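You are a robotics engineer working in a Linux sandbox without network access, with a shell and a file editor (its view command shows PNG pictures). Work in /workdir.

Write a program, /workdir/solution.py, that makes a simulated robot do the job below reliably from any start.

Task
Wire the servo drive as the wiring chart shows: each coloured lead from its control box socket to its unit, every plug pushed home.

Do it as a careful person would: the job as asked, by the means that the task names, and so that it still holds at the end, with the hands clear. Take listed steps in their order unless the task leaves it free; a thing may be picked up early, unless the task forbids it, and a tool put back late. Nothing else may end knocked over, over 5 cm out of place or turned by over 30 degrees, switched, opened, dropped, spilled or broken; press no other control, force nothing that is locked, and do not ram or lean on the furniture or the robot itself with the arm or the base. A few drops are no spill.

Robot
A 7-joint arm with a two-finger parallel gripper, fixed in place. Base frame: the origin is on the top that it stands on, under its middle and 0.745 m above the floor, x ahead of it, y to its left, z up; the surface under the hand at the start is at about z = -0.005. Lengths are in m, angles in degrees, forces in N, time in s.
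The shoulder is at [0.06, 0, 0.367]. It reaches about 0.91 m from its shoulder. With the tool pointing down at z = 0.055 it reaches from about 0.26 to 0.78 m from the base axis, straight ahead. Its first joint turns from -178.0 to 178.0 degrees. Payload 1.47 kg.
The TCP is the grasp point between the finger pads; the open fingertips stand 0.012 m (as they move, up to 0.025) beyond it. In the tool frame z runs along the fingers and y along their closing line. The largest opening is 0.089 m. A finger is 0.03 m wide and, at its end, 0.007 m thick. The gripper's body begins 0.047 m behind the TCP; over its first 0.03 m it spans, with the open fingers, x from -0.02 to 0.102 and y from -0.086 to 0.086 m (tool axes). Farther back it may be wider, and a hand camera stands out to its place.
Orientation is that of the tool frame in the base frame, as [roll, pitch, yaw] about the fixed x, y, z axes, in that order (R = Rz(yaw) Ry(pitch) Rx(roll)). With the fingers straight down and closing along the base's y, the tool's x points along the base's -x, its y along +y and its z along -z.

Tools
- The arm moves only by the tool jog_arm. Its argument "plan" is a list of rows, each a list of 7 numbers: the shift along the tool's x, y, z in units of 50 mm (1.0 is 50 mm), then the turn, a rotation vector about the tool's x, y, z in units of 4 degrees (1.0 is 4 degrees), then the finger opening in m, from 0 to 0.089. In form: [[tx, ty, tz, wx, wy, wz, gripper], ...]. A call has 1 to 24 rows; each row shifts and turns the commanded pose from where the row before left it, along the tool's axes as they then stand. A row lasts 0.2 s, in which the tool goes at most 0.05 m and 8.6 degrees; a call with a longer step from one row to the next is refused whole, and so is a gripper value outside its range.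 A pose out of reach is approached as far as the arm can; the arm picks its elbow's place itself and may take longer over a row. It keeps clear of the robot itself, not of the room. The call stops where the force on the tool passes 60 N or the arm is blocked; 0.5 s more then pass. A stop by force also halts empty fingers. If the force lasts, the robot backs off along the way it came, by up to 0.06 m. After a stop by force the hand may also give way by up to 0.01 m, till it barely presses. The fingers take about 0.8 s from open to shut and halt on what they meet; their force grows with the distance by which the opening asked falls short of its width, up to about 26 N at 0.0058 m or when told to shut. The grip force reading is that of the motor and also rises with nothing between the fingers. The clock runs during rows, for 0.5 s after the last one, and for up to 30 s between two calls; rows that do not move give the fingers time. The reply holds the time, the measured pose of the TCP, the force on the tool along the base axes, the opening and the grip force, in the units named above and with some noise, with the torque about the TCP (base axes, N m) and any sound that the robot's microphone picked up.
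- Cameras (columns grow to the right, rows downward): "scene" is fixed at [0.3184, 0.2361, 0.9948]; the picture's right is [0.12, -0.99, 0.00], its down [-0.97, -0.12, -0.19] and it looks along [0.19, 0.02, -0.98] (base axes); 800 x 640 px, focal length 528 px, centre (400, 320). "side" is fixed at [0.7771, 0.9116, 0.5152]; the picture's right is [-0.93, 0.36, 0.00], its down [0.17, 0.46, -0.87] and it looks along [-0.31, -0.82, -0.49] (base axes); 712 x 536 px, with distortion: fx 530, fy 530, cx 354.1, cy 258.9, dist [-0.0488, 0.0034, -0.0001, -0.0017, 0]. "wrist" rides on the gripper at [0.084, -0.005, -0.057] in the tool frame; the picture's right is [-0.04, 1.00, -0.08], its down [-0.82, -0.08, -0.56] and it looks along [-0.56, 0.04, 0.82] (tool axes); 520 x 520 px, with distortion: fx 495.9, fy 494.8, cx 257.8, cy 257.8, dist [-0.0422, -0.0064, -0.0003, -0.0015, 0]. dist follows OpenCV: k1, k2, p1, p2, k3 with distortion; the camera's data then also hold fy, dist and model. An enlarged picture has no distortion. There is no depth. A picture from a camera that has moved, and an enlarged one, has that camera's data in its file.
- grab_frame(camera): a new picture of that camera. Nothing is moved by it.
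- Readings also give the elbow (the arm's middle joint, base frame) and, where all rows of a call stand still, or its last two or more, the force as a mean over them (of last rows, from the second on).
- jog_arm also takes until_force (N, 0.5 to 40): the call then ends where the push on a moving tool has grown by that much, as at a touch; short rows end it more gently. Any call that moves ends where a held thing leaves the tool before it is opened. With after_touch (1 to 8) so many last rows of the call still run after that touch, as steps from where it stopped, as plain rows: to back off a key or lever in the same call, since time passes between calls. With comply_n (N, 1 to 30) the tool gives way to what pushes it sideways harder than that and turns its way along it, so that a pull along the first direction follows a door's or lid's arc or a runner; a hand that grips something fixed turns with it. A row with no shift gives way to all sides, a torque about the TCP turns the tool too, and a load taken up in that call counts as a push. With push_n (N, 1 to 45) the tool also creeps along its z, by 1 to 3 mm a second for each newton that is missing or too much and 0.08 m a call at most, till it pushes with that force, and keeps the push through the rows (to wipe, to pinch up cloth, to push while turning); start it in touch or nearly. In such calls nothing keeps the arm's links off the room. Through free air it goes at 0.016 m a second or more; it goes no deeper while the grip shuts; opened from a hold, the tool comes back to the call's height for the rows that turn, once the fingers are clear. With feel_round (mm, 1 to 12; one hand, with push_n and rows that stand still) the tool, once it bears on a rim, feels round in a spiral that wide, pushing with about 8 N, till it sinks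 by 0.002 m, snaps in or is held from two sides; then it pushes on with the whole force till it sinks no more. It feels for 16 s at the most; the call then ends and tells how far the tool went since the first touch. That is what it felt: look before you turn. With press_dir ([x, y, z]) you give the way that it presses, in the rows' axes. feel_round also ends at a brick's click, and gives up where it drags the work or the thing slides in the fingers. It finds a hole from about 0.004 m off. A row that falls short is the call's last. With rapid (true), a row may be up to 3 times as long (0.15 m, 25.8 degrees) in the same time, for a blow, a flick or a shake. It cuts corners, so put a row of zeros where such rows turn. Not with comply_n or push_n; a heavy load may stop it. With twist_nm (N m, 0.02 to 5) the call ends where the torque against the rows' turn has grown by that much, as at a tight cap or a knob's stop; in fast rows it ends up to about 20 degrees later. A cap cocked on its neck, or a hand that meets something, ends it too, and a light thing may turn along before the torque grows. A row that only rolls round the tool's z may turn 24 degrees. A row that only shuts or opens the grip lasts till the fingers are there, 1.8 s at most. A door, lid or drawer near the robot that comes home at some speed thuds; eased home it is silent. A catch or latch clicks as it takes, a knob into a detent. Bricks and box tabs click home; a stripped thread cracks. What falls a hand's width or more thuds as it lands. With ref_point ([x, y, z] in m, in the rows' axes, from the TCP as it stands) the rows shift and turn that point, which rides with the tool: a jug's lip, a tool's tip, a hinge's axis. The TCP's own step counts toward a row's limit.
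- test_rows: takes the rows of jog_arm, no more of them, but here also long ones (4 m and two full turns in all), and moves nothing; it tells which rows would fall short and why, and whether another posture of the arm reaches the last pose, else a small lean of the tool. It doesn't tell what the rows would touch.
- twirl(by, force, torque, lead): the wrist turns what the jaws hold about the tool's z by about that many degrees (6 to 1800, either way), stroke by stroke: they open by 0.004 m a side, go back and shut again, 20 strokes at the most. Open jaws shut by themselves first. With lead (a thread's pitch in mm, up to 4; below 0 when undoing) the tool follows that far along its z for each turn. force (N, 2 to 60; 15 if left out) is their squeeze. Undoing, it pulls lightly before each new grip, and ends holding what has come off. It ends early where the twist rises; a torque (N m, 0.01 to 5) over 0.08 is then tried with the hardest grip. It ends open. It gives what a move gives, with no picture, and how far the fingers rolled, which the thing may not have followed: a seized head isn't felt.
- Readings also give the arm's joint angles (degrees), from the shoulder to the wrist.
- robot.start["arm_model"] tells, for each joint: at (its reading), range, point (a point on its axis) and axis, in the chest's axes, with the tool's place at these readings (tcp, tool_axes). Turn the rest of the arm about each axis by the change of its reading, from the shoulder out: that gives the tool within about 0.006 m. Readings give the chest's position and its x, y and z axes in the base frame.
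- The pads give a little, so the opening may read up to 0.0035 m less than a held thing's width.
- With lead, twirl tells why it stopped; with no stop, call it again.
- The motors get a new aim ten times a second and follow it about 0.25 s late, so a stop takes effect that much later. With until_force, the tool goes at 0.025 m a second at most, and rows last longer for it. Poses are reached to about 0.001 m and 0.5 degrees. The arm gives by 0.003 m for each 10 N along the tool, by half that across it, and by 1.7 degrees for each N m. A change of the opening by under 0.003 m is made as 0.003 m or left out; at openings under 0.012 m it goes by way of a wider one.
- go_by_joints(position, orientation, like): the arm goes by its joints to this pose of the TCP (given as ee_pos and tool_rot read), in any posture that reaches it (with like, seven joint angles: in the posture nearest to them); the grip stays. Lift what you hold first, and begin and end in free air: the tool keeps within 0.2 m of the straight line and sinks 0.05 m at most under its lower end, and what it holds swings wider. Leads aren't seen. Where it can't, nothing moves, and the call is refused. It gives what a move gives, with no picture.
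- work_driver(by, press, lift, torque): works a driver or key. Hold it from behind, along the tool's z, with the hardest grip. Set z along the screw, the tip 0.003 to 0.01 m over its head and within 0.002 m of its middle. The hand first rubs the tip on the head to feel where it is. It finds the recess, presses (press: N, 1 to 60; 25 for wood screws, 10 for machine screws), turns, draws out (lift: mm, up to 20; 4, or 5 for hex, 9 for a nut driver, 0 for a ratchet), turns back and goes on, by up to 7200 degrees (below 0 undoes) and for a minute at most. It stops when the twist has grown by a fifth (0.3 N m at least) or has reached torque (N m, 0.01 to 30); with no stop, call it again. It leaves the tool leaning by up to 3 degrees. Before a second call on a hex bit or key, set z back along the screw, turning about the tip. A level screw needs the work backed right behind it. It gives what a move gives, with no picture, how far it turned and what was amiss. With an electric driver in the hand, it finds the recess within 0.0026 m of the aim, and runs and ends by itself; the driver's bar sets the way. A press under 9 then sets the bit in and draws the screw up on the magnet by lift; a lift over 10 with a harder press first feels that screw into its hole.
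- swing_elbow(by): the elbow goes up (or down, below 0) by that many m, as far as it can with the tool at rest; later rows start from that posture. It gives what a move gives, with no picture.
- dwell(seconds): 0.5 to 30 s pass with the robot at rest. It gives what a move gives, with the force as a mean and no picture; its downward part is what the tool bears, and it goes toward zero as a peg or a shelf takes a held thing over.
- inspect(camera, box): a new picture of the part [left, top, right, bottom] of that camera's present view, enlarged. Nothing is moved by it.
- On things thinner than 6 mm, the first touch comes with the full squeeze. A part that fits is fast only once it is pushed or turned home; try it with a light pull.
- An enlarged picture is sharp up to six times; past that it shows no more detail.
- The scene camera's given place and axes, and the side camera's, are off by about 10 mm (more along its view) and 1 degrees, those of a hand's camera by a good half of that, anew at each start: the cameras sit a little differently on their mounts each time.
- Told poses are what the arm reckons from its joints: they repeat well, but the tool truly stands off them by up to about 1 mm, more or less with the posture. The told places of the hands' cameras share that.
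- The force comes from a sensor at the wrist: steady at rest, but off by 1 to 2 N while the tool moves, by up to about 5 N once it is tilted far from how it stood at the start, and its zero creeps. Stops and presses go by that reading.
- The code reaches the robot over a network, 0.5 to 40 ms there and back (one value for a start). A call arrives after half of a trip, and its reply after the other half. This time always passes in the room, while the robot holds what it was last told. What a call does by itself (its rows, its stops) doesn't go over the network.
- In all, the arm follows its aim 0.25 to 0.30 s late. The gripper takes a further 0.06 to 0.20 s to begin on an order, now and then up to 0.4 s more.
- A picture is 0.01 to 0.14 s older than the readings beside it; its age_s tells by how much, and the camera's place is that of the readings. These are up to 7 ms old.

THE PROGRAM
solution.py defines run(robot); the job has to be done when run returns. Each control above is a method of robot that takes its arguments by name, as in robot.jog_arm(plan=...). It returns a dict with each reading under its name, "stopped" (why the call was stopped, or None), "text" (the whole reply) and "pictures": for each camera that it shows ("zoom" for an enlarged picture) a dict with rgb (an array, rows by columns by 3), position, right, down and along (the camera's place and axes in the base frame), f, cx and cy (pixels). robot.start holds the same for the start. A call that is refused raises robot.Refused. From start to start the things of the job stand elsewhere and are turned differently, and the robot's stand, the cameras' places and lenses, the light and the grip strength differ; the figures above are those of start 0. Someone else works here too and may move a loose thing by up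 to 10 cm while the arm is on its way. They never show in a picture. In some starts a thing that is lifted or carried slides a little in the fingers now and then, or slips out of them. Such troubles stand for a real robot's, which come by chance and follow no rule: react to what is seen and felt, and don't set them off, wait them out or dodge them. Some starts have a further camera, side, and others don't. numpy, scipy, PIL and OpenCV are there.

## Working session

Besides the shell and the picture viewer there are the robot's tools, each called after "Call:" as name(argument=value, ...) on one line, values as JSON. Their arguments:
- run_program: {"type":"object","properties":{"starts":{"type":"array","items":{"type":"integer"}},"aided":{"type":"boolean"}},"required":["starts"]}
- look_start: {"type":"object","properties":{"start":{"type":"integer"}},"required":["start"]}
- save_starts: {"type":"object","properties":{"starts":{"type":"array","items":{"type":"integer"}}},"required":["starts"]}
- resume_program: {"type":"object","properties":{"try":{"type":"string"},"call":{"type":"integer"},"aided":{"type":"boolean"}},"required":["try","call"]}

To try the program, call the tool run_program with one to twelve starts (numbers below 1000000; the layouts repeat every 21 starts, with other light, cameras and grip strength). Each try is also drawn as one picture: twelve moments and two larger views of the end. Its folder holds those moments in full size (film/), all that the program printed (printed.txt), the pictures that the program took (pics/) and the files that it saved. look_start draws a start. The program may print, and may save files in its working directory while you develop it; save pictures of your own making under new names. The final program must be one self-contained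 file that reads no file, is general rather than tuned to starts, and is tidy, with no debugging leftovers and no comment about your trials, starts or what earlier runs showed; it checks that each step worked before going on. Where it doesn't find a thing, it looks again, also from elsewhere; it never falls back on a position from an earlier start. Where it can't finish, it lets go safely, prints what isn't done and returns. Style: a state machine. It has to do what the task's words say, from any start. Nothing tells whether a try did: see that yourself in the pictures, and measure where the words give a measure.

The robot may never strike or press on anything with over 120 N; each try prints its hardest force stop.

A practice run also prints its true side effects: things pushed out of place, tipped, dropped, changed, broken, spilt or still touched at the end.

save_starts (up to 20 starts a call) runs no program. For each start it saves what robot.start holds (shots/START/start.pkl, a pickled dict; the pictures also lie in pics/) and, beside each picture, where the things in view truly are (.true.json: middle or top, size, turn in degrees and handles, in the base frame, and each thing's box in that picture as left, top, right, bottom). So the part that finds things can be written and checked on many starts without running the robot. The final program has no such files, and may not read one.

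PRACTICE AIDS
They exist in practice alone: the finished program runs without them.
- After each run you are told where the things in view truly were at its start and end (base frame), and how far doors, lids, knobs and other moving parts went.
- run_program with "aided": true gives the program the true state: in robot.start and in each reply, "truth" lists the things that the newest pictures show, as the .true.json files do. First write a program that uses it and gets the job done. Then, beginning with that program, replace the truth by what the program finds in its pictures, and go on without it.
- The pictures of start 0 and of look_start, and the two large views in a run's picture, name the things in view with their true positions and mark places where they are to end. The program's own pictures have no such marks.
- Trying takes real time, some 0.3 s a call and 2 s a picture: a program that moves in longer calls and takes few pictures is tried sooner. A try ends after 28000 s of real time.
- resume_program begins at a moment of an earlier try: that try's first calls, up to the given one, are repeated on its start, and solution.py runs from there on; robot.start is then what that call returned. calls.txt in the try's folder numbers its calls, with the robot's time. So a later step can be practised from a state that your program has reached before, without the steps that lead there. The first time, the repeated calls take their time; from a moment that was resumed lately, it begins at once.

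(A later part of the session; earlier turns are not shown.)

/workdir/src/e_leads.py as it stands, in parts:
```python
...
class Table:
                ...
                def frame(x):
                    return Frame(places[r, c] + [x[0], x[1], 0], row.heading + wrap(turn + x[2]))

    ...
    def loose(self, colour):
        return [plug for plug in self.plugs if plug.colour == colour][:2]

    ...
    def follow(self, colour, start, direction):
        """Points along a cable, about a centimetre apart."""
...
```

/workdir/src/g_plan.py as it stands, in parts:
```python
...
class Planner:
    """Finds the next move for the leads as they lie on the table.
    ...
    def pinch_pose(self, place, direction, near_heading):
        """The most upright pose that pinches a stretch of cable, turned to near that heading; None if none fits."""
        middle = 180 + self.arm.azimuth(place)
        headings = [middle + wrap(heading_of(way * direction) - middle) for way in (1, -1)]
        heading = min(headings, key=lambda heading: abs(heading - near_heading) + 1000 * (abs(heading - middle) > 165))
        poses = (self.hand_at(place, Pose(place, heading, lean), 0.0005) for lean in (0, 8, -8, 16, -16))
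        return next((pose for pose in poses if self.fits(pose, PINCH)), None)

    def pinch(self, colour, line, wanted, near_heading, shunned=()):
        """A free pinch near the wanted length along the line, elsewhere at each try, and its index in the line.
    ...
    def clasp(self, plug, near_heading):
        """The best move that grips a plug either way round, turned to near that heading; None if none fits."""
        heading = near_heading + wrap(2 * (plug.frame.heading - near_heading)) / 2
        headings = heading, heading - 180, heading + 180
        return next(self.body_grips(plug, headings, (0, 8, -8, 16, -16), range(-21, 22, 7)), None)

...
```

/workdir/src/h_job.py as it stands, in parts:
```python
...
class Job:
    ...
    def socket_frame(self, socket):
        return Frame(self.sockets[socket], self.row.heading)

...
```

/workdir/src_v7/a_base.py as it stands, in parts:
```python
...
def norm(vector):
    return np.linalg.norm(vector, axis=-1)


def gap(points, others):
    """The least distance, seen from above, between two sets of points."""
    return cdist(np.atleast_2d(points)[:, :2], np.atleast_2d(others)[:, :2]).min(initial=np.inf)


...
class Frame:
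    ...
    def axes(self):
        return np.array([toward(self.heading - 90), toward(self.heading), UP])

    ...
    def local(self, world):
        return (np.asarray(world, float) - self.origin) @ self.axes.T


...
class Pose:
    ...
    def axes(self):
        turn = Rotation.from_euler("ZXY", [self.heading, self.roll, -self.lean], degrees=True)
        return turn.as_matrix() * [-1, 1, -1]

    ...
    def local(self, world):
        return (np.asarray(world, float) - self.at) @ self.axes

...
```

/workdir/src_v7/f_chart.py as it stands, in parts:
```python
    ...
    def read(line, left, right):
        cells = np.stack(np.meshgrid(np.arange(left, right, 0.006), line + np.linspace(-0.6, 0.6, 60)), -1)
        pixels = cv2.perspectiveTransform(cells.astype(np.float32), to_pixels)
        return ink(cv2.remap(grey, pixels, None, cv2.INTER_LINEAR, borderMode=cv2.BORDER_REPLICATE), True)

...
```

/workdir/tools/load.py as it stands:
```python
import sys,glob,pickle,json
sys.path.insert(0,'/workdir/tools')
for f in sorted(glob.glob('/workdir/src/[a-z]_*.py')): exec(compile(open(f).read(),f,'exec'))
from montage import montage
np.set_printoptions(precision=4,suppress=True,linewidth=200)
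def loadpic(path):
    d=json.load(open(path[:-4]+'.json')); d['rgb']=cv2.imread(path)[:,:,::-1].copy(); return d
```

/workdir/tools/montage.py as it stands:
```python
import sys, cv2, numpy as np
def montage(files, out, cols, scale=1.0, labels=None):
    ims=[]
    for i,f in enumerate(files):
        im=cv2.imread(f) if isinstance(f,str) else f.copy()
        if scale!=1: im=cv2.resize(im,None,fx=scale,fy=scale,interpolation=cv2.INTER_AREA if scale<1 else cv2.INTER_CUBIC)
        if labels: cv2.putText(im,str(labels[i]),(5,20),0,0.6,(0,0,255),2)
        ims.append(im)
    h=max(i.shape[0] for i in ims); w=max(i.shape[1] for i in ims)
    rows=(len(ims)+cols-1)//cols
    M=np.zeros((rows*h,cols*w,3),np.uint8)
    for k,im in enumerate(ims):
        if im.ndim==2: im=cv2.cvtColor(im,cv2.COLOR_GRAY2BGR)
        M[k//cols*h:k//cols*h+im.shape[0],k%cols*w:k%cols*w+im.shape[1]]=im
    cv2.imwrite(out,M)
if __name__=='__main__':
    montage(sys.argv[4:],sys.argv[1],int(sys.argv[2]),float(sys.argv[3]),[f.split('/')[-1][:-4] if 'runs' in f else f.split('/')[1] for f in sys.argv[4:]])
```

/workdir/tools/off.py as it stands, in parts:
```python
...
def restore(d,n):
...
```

```bash
cd /workdir && cat runs/038_start69/printed.txt | head -60; grep -E "^(STATE (survey|lay_out|push_home)|TROUBLE|MOVES)" runs/038_start69/trace.txt | cut -c1-160 | sed -n 1,140p; ls runs/038_start69/*.png; cat tools/off.py
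```

```text
276 approach: the lead is not where it was, or can't be gripped
294 pick: the fingers met something
no snap 341 green 7
push again 345 green 7
unseat 353 7
353 push_again: the fingers don't hold the lead
478 survey: no lead is seen that can be gripped
488 survey: no lead is seen that can be gripped
504 pick: the fingers don't hold the lead
526 pick: the fingers don't hold the lead
540 approach: the lead is not where it was, or can't be gripped
551 survey: no lead is seen that can be gripped
562 approach: the lead is not where it was, or can't be gripped
573 survey: no lead is seen that can be gripped
582 survey: no lead is seen that can be gripped
591 survey: no lead is seen that can be gripped
601 survey: no lead is seen that can be gripped
clasp 618 green
clasp 660 green
clasp 733 green
tilt 763 12.5
tilt 771 13.0
All four leads are wired.
STATE survey
MOVES [('red', None, np.float64(16.0))]
MOVES [('blue', 1, np.float64(0.0)), ('blue', None, np.float64(11.6))]
MOVES [('green', None, np.float64(31.3))]
MOVES [('yellow', 6, np.float64(90.3)), ('yellow', None, np.float64(78.5))]
STATE push_home blue 1
STATE survey blue 1
MOVES [('red', None, np.float64(16.1))]
MOVES [('blue', 5, np.float64(-98.6)), ('blue', None, -90)]
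MOVES [('green', None, np.float64(31.3))]
MOVES [('yellow', 6, np.float64(90.3)), ('yellow', None, np.float64(78.5))]
STATE push_home blue 5
STATE survey blue 5
MOVES [('red', None, np.float64(10.0))]
MOVES [('green', None, np.float64(31.2))]
MOVES [('yellow', 6, np.float64(90.3)), ('yellow', None, np.float64(78.5))]
STATE lay_out red None
STATE survey red None
MOVES [('red', 0, np.float64(-50.0)), ('red', None, np.float64(-30.5))]
MOVES [('green', None, np.float64(25.3))]
MOVES [('yellow', 6, np.float64(34.3)), ('yellow', None, np.float64(42.6))]
STATE push_home red 0
STATE survey red 0
MOVES [('red', 4, np.float64(-98.6)), ('red', None, -90)]
MOVES [('green', None, np.float64(25.3))]
MOVES [('yellow', 6, np.float64(35.3)), ('yellow', None, np.float64(42.6))]
STATE push_home red 4
STATE survey red 4
MOVES [('green', None, np.float64(25.2))]
MOVES [('yellow', 6, np.float64(34.3)), ('yellow', None, np.float64(42.6))]
STATE lay_out green None
STATE survey green None
MOVES [('green', None, np.float64(-21.7))]
MOVES [('yellow', 6, np.float64(9.3)), ('yellow', None, np.float64(18.2))]
TROUBLE the lead is not where it was, or can't be gripped
STATE survey
MOVES [('green', 7, np.float64(-38.6)), ('green', None, np.float64(1.0))]
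MOVES [('yellow', 6, np.float64(9.3)), ('yellow', None, np.float64(18.1))]
TROUBLE the fingers met something
STATE survey green 7
MOVES [('green', 7, np.float64(-31.5)), ('green', None, np.float64(-9.9))]
MOVES [('yellow', 6, np.float64(9.3)), ('yellow', None, np.float64(18.5))]
STATE push_home green 7
TROUBLE the fingers don't hold the lead
STATE survey green 7
MOVES []
MOVES [('yellow', 6, np.float64(15.3)), ('yellow', None, np.float64(12.6))]
STATE lay_out yellow None
STATE survey yellow None
MOVES []
MOVES [('yellow', 6, np.float64(-50.0)), ('yellow', None, np.float64(-30.7))]
STATE push_home yellow 6
STATE survey yellow 6
MOVES []
MOVES [('yellow', 3, np.float64(-100.0)), ('yellow', None, -90)]
STATE push_home yellow 3
STATE survey yellow 3
MOVES []
TROUBLE no lead is seen that can be gripped
STATE survey
MOVES []
TROUBLE no lead is seen that can be gripped
STATE survey
MOVES [('green', None, np.float64(32.1))]
TROUBLE the fingers don't hold the lead
STATE survey green None
MOVES [('green', None, np.float64(40.2))]
TROUBLE the fingers don't hold the lead
STATE survey green None
MOVES [('green', None, 57)]
TROUBLE the lead is not where it was, or can't be gripped
STATE survey
MOVES []
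TROUBLE no lead is seen that can be gripped
STATE survey
MOVES [('green', None, 65)]
TROUBLE the lead is not where it was, or can't be gripped
STATE survey
MOVES []
TROUBLE no lead is seen that can be gripped
STATE survey
MOVES []
TROUBLE no lead is seen that can be gripped
STATE survey
MOVES []
TROUBLE no lead is seen that can be gripped
STATE survey
MOVES []
TROUBLE no lead is seen that can be gripped
STATE survey
MOVES [('green', None, 73)]
STATE lay_out green None
STATE survey green None
MOVES [('green', None, np.float64(17.5))]
STATE lay_out green None
STATE survey green None
MOVES [('green', None, 39)]
STATE lay_out green None
STATE survey green None
MOVES [('green', None, np.float64(33.5))]
STATE lay_out green None
STATE survey green None
MOVES [('green', None, np.float64(40.1))]
STATE lay_out green None
STATE survey green None
MOVES [('green', None, 63)]
STATE lay_out green None
STATE survey green None
MOVES [('green', 7, np.float64(-48.6)), ('green', None, np.float64(57.6))]
STATE push_home green 7
STATE survey green 7
MOVES [('green', 2, np.float64(-100.0)), ('green', None, -90)]
STATE push_home green 2
STATE survey green 2
runs/038_start69/film.png
runs/038_start69/plan0044.png
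runs/038_start69/plan0054.png
runs/038_start69/plan0098.png
runs/038_start69/plan0138.png
runs/038_start69/plan0163.png
runs/038_start69/plan0206.png
runs/038_start69/plan0246.png
runs/038_start69/plan0273.png
runs/038_start69/plan0287.png
runs/038_start69/plan0306.png
runs/038_start69/plan0366.png
runs/038_start69/plan0392.png
runs/038_start69/plan0435.png
runs/038_start69/plan0478.png
runs/038_start69/plan0488.png
runs/038_start69/plan0497.png
runs/038_start69/plan0516.png
runs/038_start69/plan0538.png
runs/038_start69/plan0551.png
runs/038_start69/plan0560.png
runs/038_start69/plan0573.png
runs/038_start69/plan0582.png
runs/038_start69/plan0591.png
runs/038_start69/plan0601.png
runs/038_start69/plan0610.png
runs/038_start69/plan0631.png
runs/038_start69/plan0653.png
runs/038_start69/plan0673.png
runs/038_start69/plan0700.png
runs/038_start69/plan0724.png
runs/038_start69/plan0746.png
runs/038_start69/plan0807.png
runs/038_start69/side0276.png
runs/038_start69/side0295.png
runs/038_start69/side0354.png
runs/038_start69/side0479.png
runs/038_start69/side0488.png
runs/038_start69/side0505.png
runs/038_start69/side0527.png
runs/038_start69/side0540.png
runs/038_start69/side0551.png
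runs/038_start69/side0562.png
runs/038_start69/side0573.png
runs/038_start69/side0582.png
runs/038_start69/side0591.png
runs/038_start69/side0601.png
exec(open('/workdir/tools/load.py').read())
class Fake:
    def __init__(s,start): s.start=start
    def note(s,*a): print(*a)
    def test_rows(s,plan): return dict(text='')
def restore(d,n):
    K=pickle.load(open(f'/workdir/runs/{d}/kept.pkl','rb'))
    T=[k for k in K if k['tag']=='table' and k['n']<=n][-1]
    st=[k for k in K if k['tag']=='start']
    st=st[0]['start'] if st else pickle.load(open(f"/workdir/shots/{d.split('start')[1]}/start.pkl",'rb'))
    job=Job(Fake(st)); job.row=Frame(**T['row']); job.sockets=T['sockets']; job.wiring=T['wiring']; job.arm.camera_error=T['err']
    job.room=Room(job.row,[job.row.local(job.sockets[i])[0] for i in range(4,8)]); job.room.table=T['z']
    job.seated={s:None for s in T['seated']}
    for s in job.seated: job.room.plugs[s]=(job.socket_frame(s),(-PLUG_RADIUS,-BODY-BOOT,-PLUG_RADIUS),(PLUG_RADIUS,0,PLUG_RADIUS))
    def table(): return Table([(View(p,T['err']),h) for p,h in T['views']],job.row,job.room,job.row.world([0,-.2,0]),1.04,.56)
    return job,table,{k['n']:k for k in K}
def close(job,k):
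    view=View(k['picture'],k['err']); P=Pose(**k['pose'])
    hand=view.covered([P.world(corners(*b)) for b in finger_boxes(k['width']-.004)[:6]])
    return view,hand,Table([(view,hand)],job.row,job.room,k['grip']['at'],.24,.24)
```

```bash
cd /workdir/runs/038_start69 && python /workdir/tools/montage.py /tmp/m.png 3 1 plan0246.png plan0273.png plan0287.png plan0306.png plan0366.png plan0478.png plan0538.png plan0591.png plan0631.png plan0653.png plan0700.png plan0746.png
```

```text
Traceback (most recent call last):
  File "/workdir/tools/montage.py", line 17, in <module>
    montage(sys.argv[4:],sys.argv[1],int(sys.argv[2]),float(sys.argv[3]),[f.split('/')[-1][:-4] if 'runs' in f else f.split('/')[1] for f in sys.argv[4:]])
                                                                                                                    ~~~~~~~~~~~~^^^
IndexError: list index out of range
```

View /tmp/m.png

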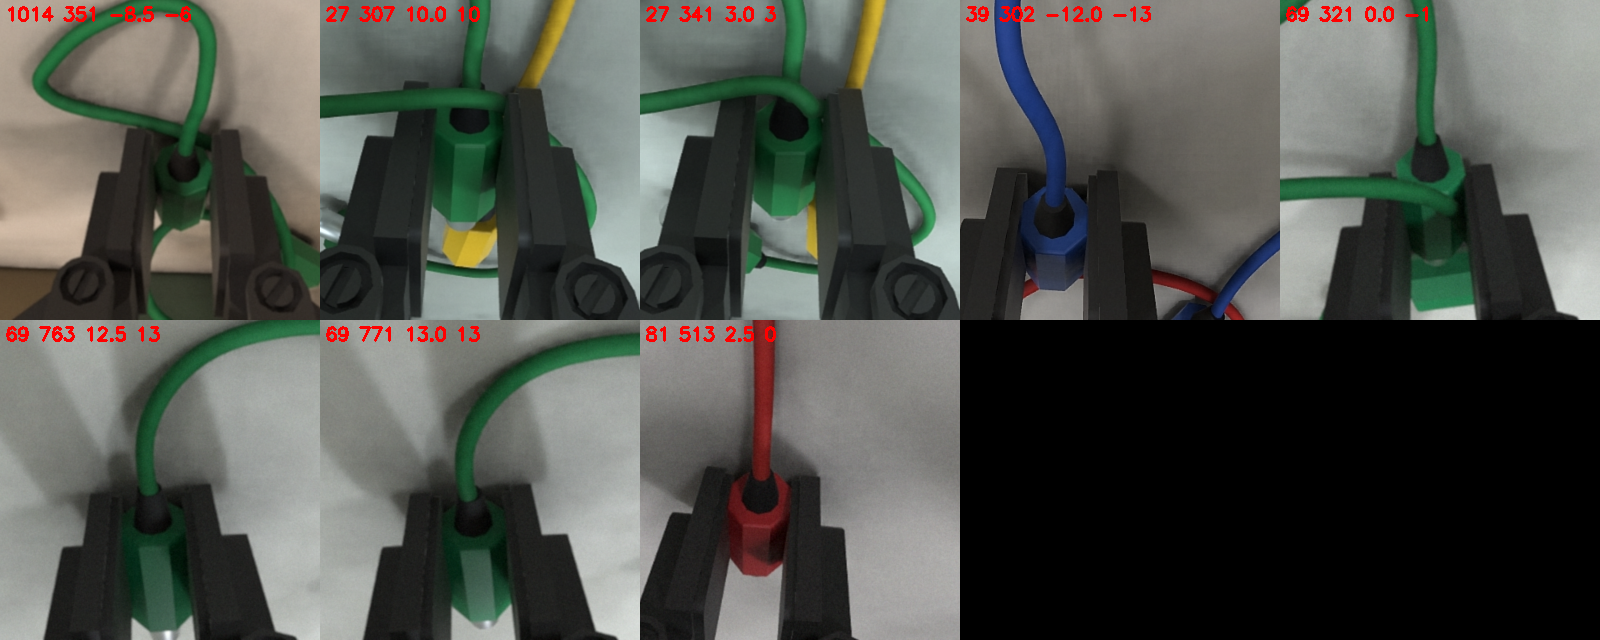

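```bash
cd /workdir && python tools/montage.py /tmp/m.png 3 1 $(for n in 0246 0273 0287 0306 0366 0478 0538 0591 0631 0653 0700 0746; do echo runs/038_start69/plan$n.png; done)
```

```text
(no output)
```

View /tmp/m.png

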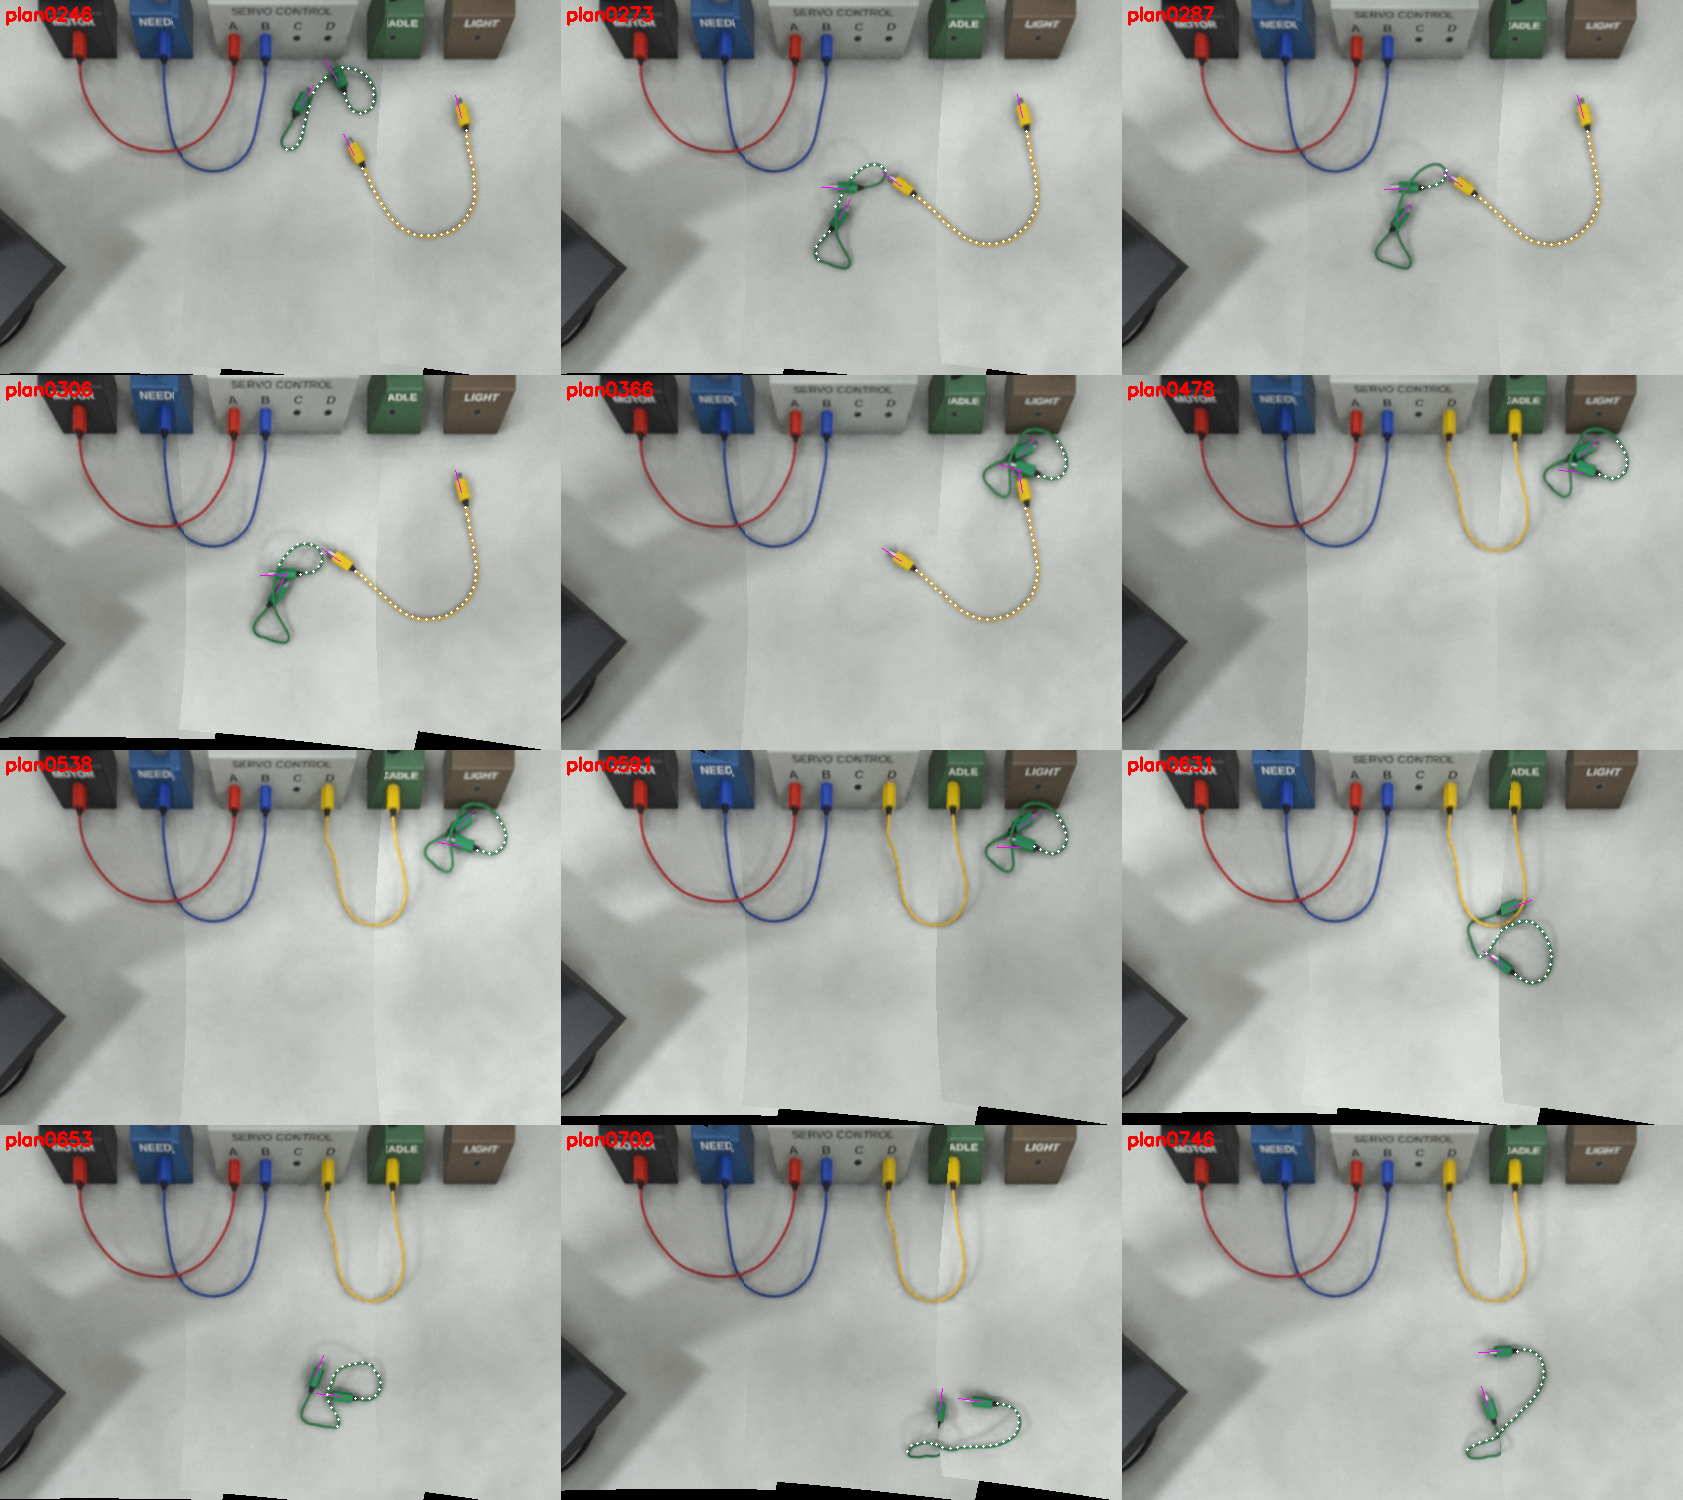

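```bash
cd /workdir && cat tools/load.py && cat > /tmp/t1.py <<'E'
exec(open('/workdir/tools/off.py').read())
for n in (366,478,488,497,516,538,551,573,582,591,601):
    job,table,K=restore('038_start69',n); t=table(); P=Planner(job,t,0.0015); job.layings['green']=2
    plugs=t.loose('green')
    lines=[np.array(t.follow('green',p.tail,-p.frame.axes[1])) for p in plugs]
    across=job.row.heading-90*job.near
    out=[]
    for p,l in zip(plugs,lines):
        pin=P.pinch('green',l,.17,across)
        fit=sum(P.pinch_pose(l[i],l[i-1]-l[i+1],across) is not None for i in range(1,len(l)-1))
        out.append((job.row.local(p.frame.origin)[:2].round(3),len(l),fit,pin[0] and (round(pin[0].cost,2),pin[1]),bool(P.clasp(p,across)), round(gap(p.frame.origin,job.arm.shoulder),2)))
    print(n,out)
E
python /tmp/t1.py; sed -n '/^  310 /,/^  354 /p' runs/038_start69/trace.txt | cut -c1-200
```

```text
import sys,glob,pickle,json
sys.path.insert(0,'/workdir/tools')
for f in sorted(glob.glob('/workdir/src/[a-z]_*.py')): exec(compile(open(f).read(),f,'exec'))
from montage import montage
np.set_printoptions(precision=4,suppress=True,linewidth=200)
def loadpic(path):
    d=json.load(open(path[:-4]+'.json')); d['rgb']=cv2.imread(path)[:,:,::-1].copy(); return d
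366 [(array([ 0.271, -0.055]), 10, 0, None, False, np.float64(0.75)), (array([ 0.266, -0.032]), 2, 0, None, False, np.float64(0.75))]
478 [(array([ 0.27 , -0.056]), 10, 0, None, False, np.float64(0.75)), (array([ 0.266, -0.033]), 2, 0, None, False, np.float64(0.75))]
488 [(array([ 0.272, -0.057]), 10, 0, None, False, np.float64(0.75)), (array([ 0.266, -0.031]), 3, 0, None, False, np.float64(0.75))]
497 [(array([ 0.271, -0.057]), 10, 0, None, False, np.float64(0.75)), (array([ 0.265, -0.033]), 2, 0, None, False, np.float64(0.75))]
516 [(array([ 0.271, -0.05 ]), 1, 0, None, True, np.float64(0.75)), (array([ 0.264, -0.027]), 3, 0, None, False, np.float64(0.75))]
538 [(array([ 0.267, -0.028]), 2, 0, None, False, np.float64(0.75)), (array([ 0.272, -0.055]), 10, 0, None, True, np.float64(0.75))]
551 [(array([ 0.273, -0.057]), 10, 0, None, False, np.float64(0.75)), (array([ 0.267, -0.03 ]), 5, 0, None, False, np.float64(0.75))]
573 [(array([ 0.267, -0.031]), 2, 0, None, False, np.float64(0.75)), (array([ 0.273, -0.057]), 10, 0, None, False, np.float64(0.75))]
582 [(array([ 0.266, -0.031]), 2, 0, None, False, np.float64(0.75)), (array([ 0.271, -0.05 ]), 9, 0, None, False, np.float64(0.75))]
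591 [(array([ 0.27 , -0.056]), 11, 0, None, False, np.float64(0.74)), (array([ 0.267, -0.028]), 9, 4, (np.float64(0.18), 4), False, np.float64(0.75))]
601 [(array([ 0.272, -0.057]), 10, 0, None, False, np.float64(0.75)), (array([ 0.266, -0.031]), 2, 0, None, False, np.float64(0.75))]
  310 grab_frame {'camera': 'wrist'} []
  311 test_rows {'plan': 8} ['every row is in reach']
  312 jog_arm {'plan': 4} 551.1 [0.3651, -0.2981, 0.0933] [-179.5, 12.2, -170.3] F [0.3, -0.2, 0.1] g 0.0601 q [-11, 22, -31, 139, 58, 24, 76] []
  313 grab_frame {'camera': 'wrist'} []
  314 test_rows {'plan': 8} ['every row is in reach']
STATE pick green 7
  315 jog_arm {'plan': 5} 552.9 [0.3681, -0.2987, 0.0686] [-179.8, 12.1, -168.9] F [0.2, 0.0, 0.1] g 0.0241 q [-14, 27, -27, 136, 64, 24, 70] []
  316 jog_arm {'plan': 13, 'until_force': 4} 556.3 [0.3775, -0.2975, 0.025] [-179.7, 12.2, -168.9] F [0.2, -0.6, 1.8] g 0.0241 q [-19, 36, -21, 131, 74, 22, 62] ['stopped in row 13: the force on the t
  317 jog_arm {'plan': 3} 557.4 [0.376, -0.2959, 0.0262] [-180.0, 11.8, -168.5] F [0.2, -1.5, 3.2] g 0.0241 q [-18, 35, -22, 132, 73, 22, 63] []
  318 jog_arm {'plan': 3} 558.5 [0.3761, -0.2959, 0.0232] [179.9, 11.7, -168.5] F [0.3, -0.5, 1.3] g 0.0241 q [-18, 36, -21, 131, 74, 22, 63] []
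  319 jog_arm {'plan': 3} 559.6 [0.3764, -0.2969, 0.0245] [179.9, 11.7, -168.5] F [0.3, -0.1, 0.6] g 0.0241 q [-18, 36, -22, 131, 73, 22, 63] []
  320 jog_arm {'plan': 3} 561.4 [0.3767, -0.2973, 0.0262] [179.9, 11.9, -168.5] F [0.0, -0.5, 3.7] g 0.0165 q [-18, 35, -22, 131, 73, 22, 63] []
STATE size_up green 7
  321 grab_frame {'camera': 'wrist'} []
TILT 0.0 lean 12.0 length 36.0 29.3
STATE carry green 7
  322 test_rows {'plan': 7} ['every row is in reach']
  323 jog_arm {'plan': 5, 'until_force': 5.0} 565.3 [0.3592, -0.3002, 0.1078] [179.9, 11.7, -168.5] F [0.3, -0.1, -0.3] g 0.0165 q [-10, 20, -35, 140, 52, 26, 79] []
  324 jog_arm {'plan': 17, 'until_force': 5.0} 579.3 [0.6867, -0.3705, 0.0974] [-154.7, 10.8, -133.7] F [0.2, -0.1, -0.1] g 0.0165 q [-14, 57, -20, 82, 50, 21, 70] []
  325 jog_arm {'plan': 3, 'until_force': 5.0} 581.6 [0.7056, -0.3787, 0.0567] [-154.7, 10.8, -133.8] F [0.2, -0.1, 0.1] g 0.0165 q [-16, 66, -19, 72, 50, 22, 73] []
STATE find_hole green 7
TRY 0.0 0.0
  326 jog_arm {'plan': 3} 582.7 [0.706, -0.3783, 0.0574] [-154.7, 10.8, -133.7] F [0.1, 0.0, 0.0] g 0.0165 q [-16, 66, -19, 72, 50, 22, 73] []
  327 jog_arm {'plan': 3} 583.9 [0.7067, -0.3799, 0.0582] [-154.7, 10.8, -133.7] F [0.1, 0.1, 0.0] g 0.0165 q [-16, 67, -19, 71, 50, 22, 73] []
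  328 jog_arm {'plan': 11, 'until_force': 3} 586.6 [0.7219, -0.3653, 0.0574] [-154.7, 10.7, -133.3] F [-0.3, -0.3, 0.1] g 0.0165 q [-15, 68, -20, 69, 48, 23, 76] []
  329 jog_arm {'plan': 3} 587.7 [0.7218, -0.3656, 0.0577] [-154.7, 10.8, -133.3] F [-0.1, -0.2, 0.1] g 0.0165 q [-15, 68, -20, 69, 48, 23, 76] []
  330 jog_arm {'plan': 5} 589.2 [0.7234, -0.3637, 0.0573] [-154.7, 10.8, -133.3] F [0.0, -0.1, -0.1] g 0.0165 q [-14, 68, -20, 69, 48, 23, 76] []
STATE push_home green 7
  331 jog_arm {'plan': 7} 591.1 [0.7249, -0.3636, 0.0576] [-154.8, 10.2, -133.7] F [-6.4, -3.5, 1.5] g 0.0165 q [-14, 69, -21, 68, 48, 23, 78] []
  332 jog_arm {'plan': 7} 593.1 [0.7252, -0.3636, 0.0576] [-154.9, 9.8, -134.1] F [-10.9, -6.4, 1.7] g 0.0165 q [-13, 69, -22, 68, 47, 24, 79] []
  333 jog_arm {'plan': 6} 594.8 [0.7251, -0.3635, 0.0578] [-155.0, 9.3, -134.3] F [-16.3, -8.6, 3.1] g 0.0165 q [-13, 69, -23, 68, 47, 24, 80] []
  334 jog_arm {'plan': 6} 596.5 [0.7254, -0.3629, 0.0582] [-155.0, 8.5, -135.3] F [-18.7, -11.8, 2.8] g 0.0165 q [-12, 70, -24, 68, 46, 24, 82] []
  335 jog_arm {'plan': 6} 598.2 [0.7257, -0.3623, 0.0586] [-155.0, 7.6, -136.0] F [-20.6, -15.0, 3.0] g 0.0165 q [-11, 70, -26, 68, 46, 24, 84] []
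  336 jog_arm {'plan': 6} 600.0 [0.7266, -0.361, 0.0602] [-154.9, 6.5, -136.6] F [-23.8, -16.8, 4.1] g 0.0158 q [-10, 70, -27, 68, 45, 25, 86] []
  337 jog_arm {'plan': 7} 601.9 [0.7274, -0.3598, 0.0615] [-155.2, 5.4, -137.7] F [-29.9, -17.9, 6.1] g 0.0158 q [-8, 71, -29, 67, 44, 26, 90] []
  338 jog_arm {'plan': 6} 603.6 [0.7287, -0.3546, 0.0671] [-155.1, 4.3, -139.1] F [-31.5, -15.1, 9.9] g 0.0158 q [-6, 71, -32, 67, 43, 27, 93] []
  339 jog_arm {'plan': 20} 608.1 [0.728, -0.3542, 0.0663] [-154.9, 4.3, -139.0] F [-1.4, -2.1, 1.7] g 0.0158 q [-6, 70, -31, 68, 42, 26, 93] []
  340 jog_arm {'plan': 5} 609.6 [0.727, -0.356, 0.0654] [-154.8, 7.0, -137.9] F [-3.2, -2.2, 1.7] g 0.0158 q [-8, 69, -28, 69, 45, 24, 88] []
  341 jog_arm {'plan': 5} 611.2 [0.726, -0.356, 0.065] [-154.8, 7.2, -137.7] F [0.2, -0.3, 0.0] g 0.0158 q [-9, 69, -27, 70, 45, 24, 88] []
INSERT 341 green 7 roll -25 first [-1.4  3.2 -1.4] end [-2.4  7.8  3.9 -4.1 -2.4] max 34.4 
[[  6.    -1.4    3.2   -1.4    0.    -0.4   -0.     0.01   0.01  -0.1    0.3   16.5 ]
 [ 16.    -0.2    4.1   -1.5   -1.8   -7.3    1.5   -0.03  -0.01  -0.8    0.2   16.5 ]
 [ 20.     0.2    4.1   -1.8   -2.5  -12.6    1.8   -0.03  -0.01  -1.2    0.    16.5 ]
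 [ 24.     0.2    3.8   -2.    -4.5  -18.     3.2   -0.04  -0.02  -1.8    0.1   16.5 ]
 [ 28.     0.6    3.9   -2.1   -3.6  -21.9    2.9   -0.08  -0.03  -2.6   -0.6   16.5 ]
 [ 32.     0.9    4.    -2.3   -2.5  -25.5    3.1   -0.12  -0.01  -3.6   -0.9   16.5 ]
 [ 36.     1.     4.9   -1.4   -3.   -29.2    4.    -0.14  -0.01  -4.8   -1.    15.8 ]
 [ 40.     1.2    5.5   -0.9   -6.1  -34.4    6.    -0.12  -0.13  -6.1   -1.5   15.8 ]
 [ 40.    -0.9    9.     4.    -9.3  -34.     9.5   -0.34  -0.28  -7.3   -2.4   15.8 ]
 [  2.    -1.6    8.4    4.2   -0.6   -4.     1.8   -0.08  -0.02  -4.3   -2.5   15.8 ]
 [  0.    -2.4    7.8    3.9    0.4   -0.5    0.3   -0.01   0.01  -4.1   -2.4   15.8 ]]
  342 jog_arm {'plan': 3} 612.5 [0.726, -0.356, 0.065] [-154.8, 7.2, -137.7] F [0.4, -0.2, 0.1] g 0.0241 q [-9, 69, -27, 70, 45, 24, 88] []
  343 jog_arm {'plan': 4, 'until_force': 5.0} 615.4 [0.7036, -0.342, 0.1189] [-154.8, 7.2, -137.7] F [0.4, 0.0, 0.3] g 0.0241 q [-5, 57, -29, 82, 45, 23, 85] []
STATE check_plug green 7
  344 jog_arm {'plan': 3} 616.5 [0.6898, -0.352, 0.1237] [-154.8, 10.9, -133.5] F [0.4, 0.0, 0.1] g 0.0601 q [-12, 53, -21, 85, 49, 22, 73] []
  345 grab_frame {'camera': 'wrist'} []
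OFF green 7 8.5
STATE push_again green 7
  346 jog_arm {'plan': 3} 617.7 [0.6898, -0.3521, 0.1237] [-154.8, 10.9, -133.5] F [0.4, -0.1, 0.0] g 0.0601 q [-11, 53, -21, 85, 49, 22, 73] []
  347 grab_frame {'camera': 'wrist'} []
OFF green 7 8.5
  348 jog_arm {'plan': 5} 619.3 [0.6933, -0.3623, 0.1019] [-154.8, 10.9, -133.5] F [0.4, -0.1, 0.1] g 0.0241 q [-14, 57, -20, 82, 50, 22, 72] []
  349 jog_arm {'plan': 13, 'until_force': 4} 622.4 [0.7145, -0.3704, 0.058] [-154.8, 10.9, -133.5] F [0.2, -0.1, 0.1] g 0.0241 q [-16, 67, -19, 71, 49, 22, 75] []
  350 jog_arm {'plan': 3} 623.6 [0.7149, -0.3712, 0.0566] [-154.8, 10.9, -133.5] F [0.2, 0.0, 0.3] g 0.0241 q [-16, 67, -19, 70, 49, 22, 75] []
  351 jog_arm {'plan': 3} 624.7 [0.7149, -0.3713, 0.0577] [-154.8, 10.9, -133.5] F [0.3, -0.1, 0.1] g 0.0241 q [-16, 67, -19, 70, 49, 22, 75] []
  352 jog_arm {'plan': 3} 625.8 [0.7149, -0.3719, 0.0587] [-154.8, 10.9, -133.5] F [0.3, -0.2, 0.1] g 0.0241 q [-16, 67, -19, 70, 49, 22, 75] []
  353 jog_arm {'plan': 3} 627.3 [0.7154, -0.3719, 0.0588] [-154.8, 10.9, -133.5] F [0.4, -0.1, 0.0] g 0.0 q [-16, 67, -20, 70, 49, 22, 75] []
TROUBLE the fingers don't hold the lead
  354 grab_frame {'camera': 'wrist'} []
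```

```bash
cd /workdir && cat tools/kept.py; cat > /tmp/t2.py <<'E'
exec(open('/workdir/tools/off.py').read())
import os
for d in sorted(glob.glob('/workdir/runs/038_*')):
    d=os.path.basename(d)
    job,table,K=restore(d,10000)
    k=[k for k in K.values() if k['tag']=='seated'][-1]
    allt={}
    for kk in K.values():
        for t in kk.get('truth',[]): allt[t['name']]=t
    if d.endswith('81'): print(allt.keys()); print([t for n,t in allt.items() if 'plug' in n][0])
    P=[t for n,t in allt.items() if 'plug' in n]
    E=[]
    for t in P:
        p=np.array(t.get('middle',t.get('top')))
        s=min(job.sockets,key=lambda s:norm(job.sockets[s]-p))
        E.append((s,*(job.socket_frame(s).local(p)*1000).round(1)))
    E=np.array(sorted(E))
    print(d,'table-row',round((job.room.table-job.row.origin[2])*1000,1)); print(E.T[1:])
E
python /tmp/t2.py; python tools/kept.py 038_start69:trouble
```

```text
import sys,pickle
exec(open('/workdir/tools/load.py').read())
ims=[];lab=[]
for spec in sys.argv[1:]:
    d,sel=spec.split(':'); sel=sel.split(',')
    for k in pickle.load(open(f'runs/{d}/kept.pkl','rb')):
        if 'picture' in k and (k['tag'] in sel or str(k['n']) in sel):
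            ims.append(np.ascontiguousarray(k['picture']['rgb'][:,:,::-1])); lab.append(f"{d} {k['n']} {k['tag']} {k['colour']}")
montage(ims,'/tmp/m.png',min(len(ims),4),.75 if len(ims)>3 else 1,lab)Traceback (most recent call last):
  File "/tmp/t2.py", line 15, in <module>
    s=min(job.sockets,key=lambda s:norm(job.sockets[s]-p))
  File "/tmp/t2.py", line 15, in <lambda>
    s=min(job.sockets,key=lambda s:norm(job.sockets[s]-p))
                                        ~~~~~~~~~~~~~~^~
TypeError: unsupported operand type(s) for -: 'float' and 'NoneType'
```

View /tmp/m.png

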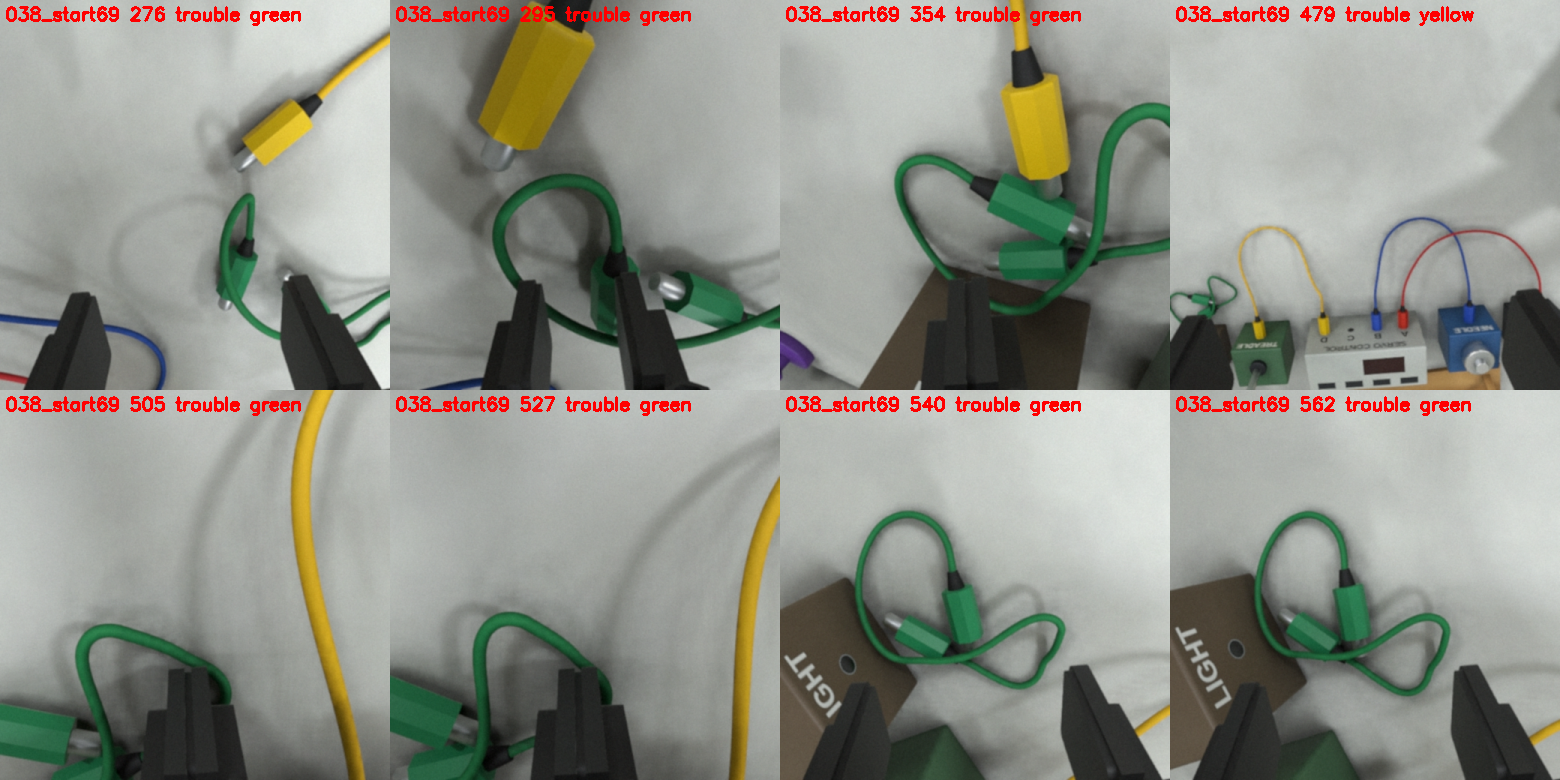

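```bash
cd /workdir && cat > /tmp/t2.py <<'E'
exec(open('/workdir/tools/off.py').read())
import os
for d in sorted(glob.glob('/workdir/runs/038_*')):
    d=os.path.basename(d)
    job,table,K=restore(d,10000)
    allt={}
    for kk in K.values():
        for t in kk.get('truth',[]): allt[t['name']]=t
    if d.endswith('10'): print(allt.keys()); print([t for n,t in allt.items() if 'plug' in n][0])
    break
E
python /tmp/t2.py
```

```text
dict_keys(['red lead', 'red plug', 'blue lead', 'blue plug', 'green lead', 'green plug', 'yellow lead', 'yellow plug', 'wiring chart', 'binding reel', 'pattern weight'])
{'name': 'red plug', 'centre': [0.431, 0.293, 0.043], 'size': [0.017, 0.017, 0.052], 'yaw': -5.0, 'tilt': 91, 'foot_top_z': [0.034, 0.052]}
```

```bash
cd /workdir && cat > /tmp/t2.py <<'E'
exec(open('/workdir/tools/off.py').read())
import os
for d in sorted(glob.glob('/workdir/runs/038_*')):
    d=os.path.basename(d)
    job,table,K=restore(d,10000)
    allt={}
    for kk in K.values():
        for t in kk.get('truth',[]): allt[t['name']]=t
    P=[t for n,t in allt.items() if 'plug' in n or 'lead' in n]
    E=[]
    for t in P:
        p=np.array(t['centre'])
        s=min(job.sockets,key=lambda s:norm(job.sockets[s]-p))
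        E.append((s,*(job.socket_frame(s).local(p)*1000).round(1)))
    E=np.array(sorted(E))
    print(d,'table-row',round((job.room.table-job.row.origin[2])*1000,1), 'err', (job.arm.camera_error*1000).round(1)); print(E.T[1:])
E
python /tmp/t2.py
```

```text
038_start10 table-row -2.1 err [ 1.3 -2.5 -0.8  9.6  1.7  1.1]
[[ -31.7   -0.2   -0.     0.3   -7.6  -50.9  -15.2    0.8]
 [-114.7  -14.4  -14.6  -13.8 -106.1 -116.6  -95.2  -14.4]
 [ -22.9    0.1    0.     0.   -18.1  -16.1  -18.1   -0.1]]
038_start1009 table-row -2.3 err [ 3.9  0.7  0.8  4.1 -8.8  3.6]
[[ -34.2    0.4    0.3   -9.7  -48.6  -15.9   -0.1    0.3]
 [-113.9  -13.4  -13.7 -105.2 -116.7  -95.5  -14.3  -13.8]
 [ -23.    -0.     0.   -15.   -23.   -11.    -0.     0.1]]
038_start1014 table-row -1.1 err [ 4.5  0.9 -8.8  6.3 -2.1 -1.3]
[[ -35.3   -0.7   -0.5   -0.2   -7.1  -53.1   -5.8   -0.9]
 [-112.4  -12.4  -12.4  -12.5 -103.3 -114.   -55.6  -12.1]
 [ -23.5   -0.5   -0.5   -0.5  -17.4  -22.4  -12.4   -0.4]]
038_start1018 table-row -2.4 err [ 6.2 -2.7 -9.7 -9.9  8.5 -0.1]
[[ -32.6   -0.3    0.    -0.4   50.6   -6.7  -17.3   -1.1]
 [-114.7  -14.3  -14.3  -14.3 -116.1 -105.9  -95.6  -14.5]
 [ -23.2   -0.2   -0.3   -0.3  -16.3  -16.3  -17.4   -0.4]]
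038_start25 table-row 0.4 err [ 3.9  1.8  5.6  7.  -6.3 -8.2]
[[ -37.5    1.     0.1   -0.1   52.6   -3.9  -14.6    0.5]
 [-110.7  -12.4  -11.8  -12.1 -113.2 -102.3  -89.4  -12.2]
 [ -21.6    0.4   -0.6   -0.6  -15.6  -14.6  -19.7    0.3]]
038_start27 table-row -0.7 err [ -1.7   8.1   6.1  -3.7   1.5 -13.8]
[[ -35.6   -0.1    0.     0.1   -5.7  -51.4  -25.7    0.2]
 [-112.3  -13.   -13.1  -13.2 -103.7 -114.6  -62.7  -12.1]
 [ -23.     0.     0.     0.   -16.   -22.    -3.    -0. ]]
038_start39 table-row -1.2 err [ 1.2 -3.4  1.9 10.9 -3.5  2. ]
[[ -23.1    0.     1.     3.   -37.5  -15.6    0.6    0.2]
 [-109.3  -13.1  -13.7 -101.1 -110.2  -92.9  -13.8  -13.7]
 [ -24.3   -0.3   -0.3  -15.4  -23.4  -13.4   -0.4   -0.5]]
038_start69 table-row -0.8 err [ 2.4  4.1 -2.7 -6.9 -7.8  7.7]
[[ -34.9   -0.2   -0.    -6.1  -41.5  -25.3   -0.6   -0.1]
 [-113.   -13.   -13.1 -104.5 -114.   -68.3  -12.9  -13.3]
 [ -21.9    0.1    0.1  -15.8  -20.9   -1.9    0.1    0.2]]
038_start81 table-row -3.6 err [ 2.6  0.3  0.2 -0.6 13.7  0.3]
[[ -30.2    1.8    1.7    3.7  -35.8  -11.     3.1    3.2]
 [-110.2  -12.8  -12.3 -100.3 -110.3  -91.   -12.9  -11.6]
 [ -24.8   -1.8   -1.8  -14.2  -24.   -14.    -2.    -0.8]]
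038_start90 table-row -0.8 err [ -0.4   4.   -5.3  -0.8 -10.6  -2.1]
[[ -34.9   -0.1    0.1    0.4   -5.3  -38.5  -24.8    0.5]
 [-113.2  -13.2  -13.4  -13.5 -103.9 -114.3  -62.4  -14.1]
 [ -22.7    0.3    0.3    0.3  -15.6  -19.6   -8.6    0.4]]
```

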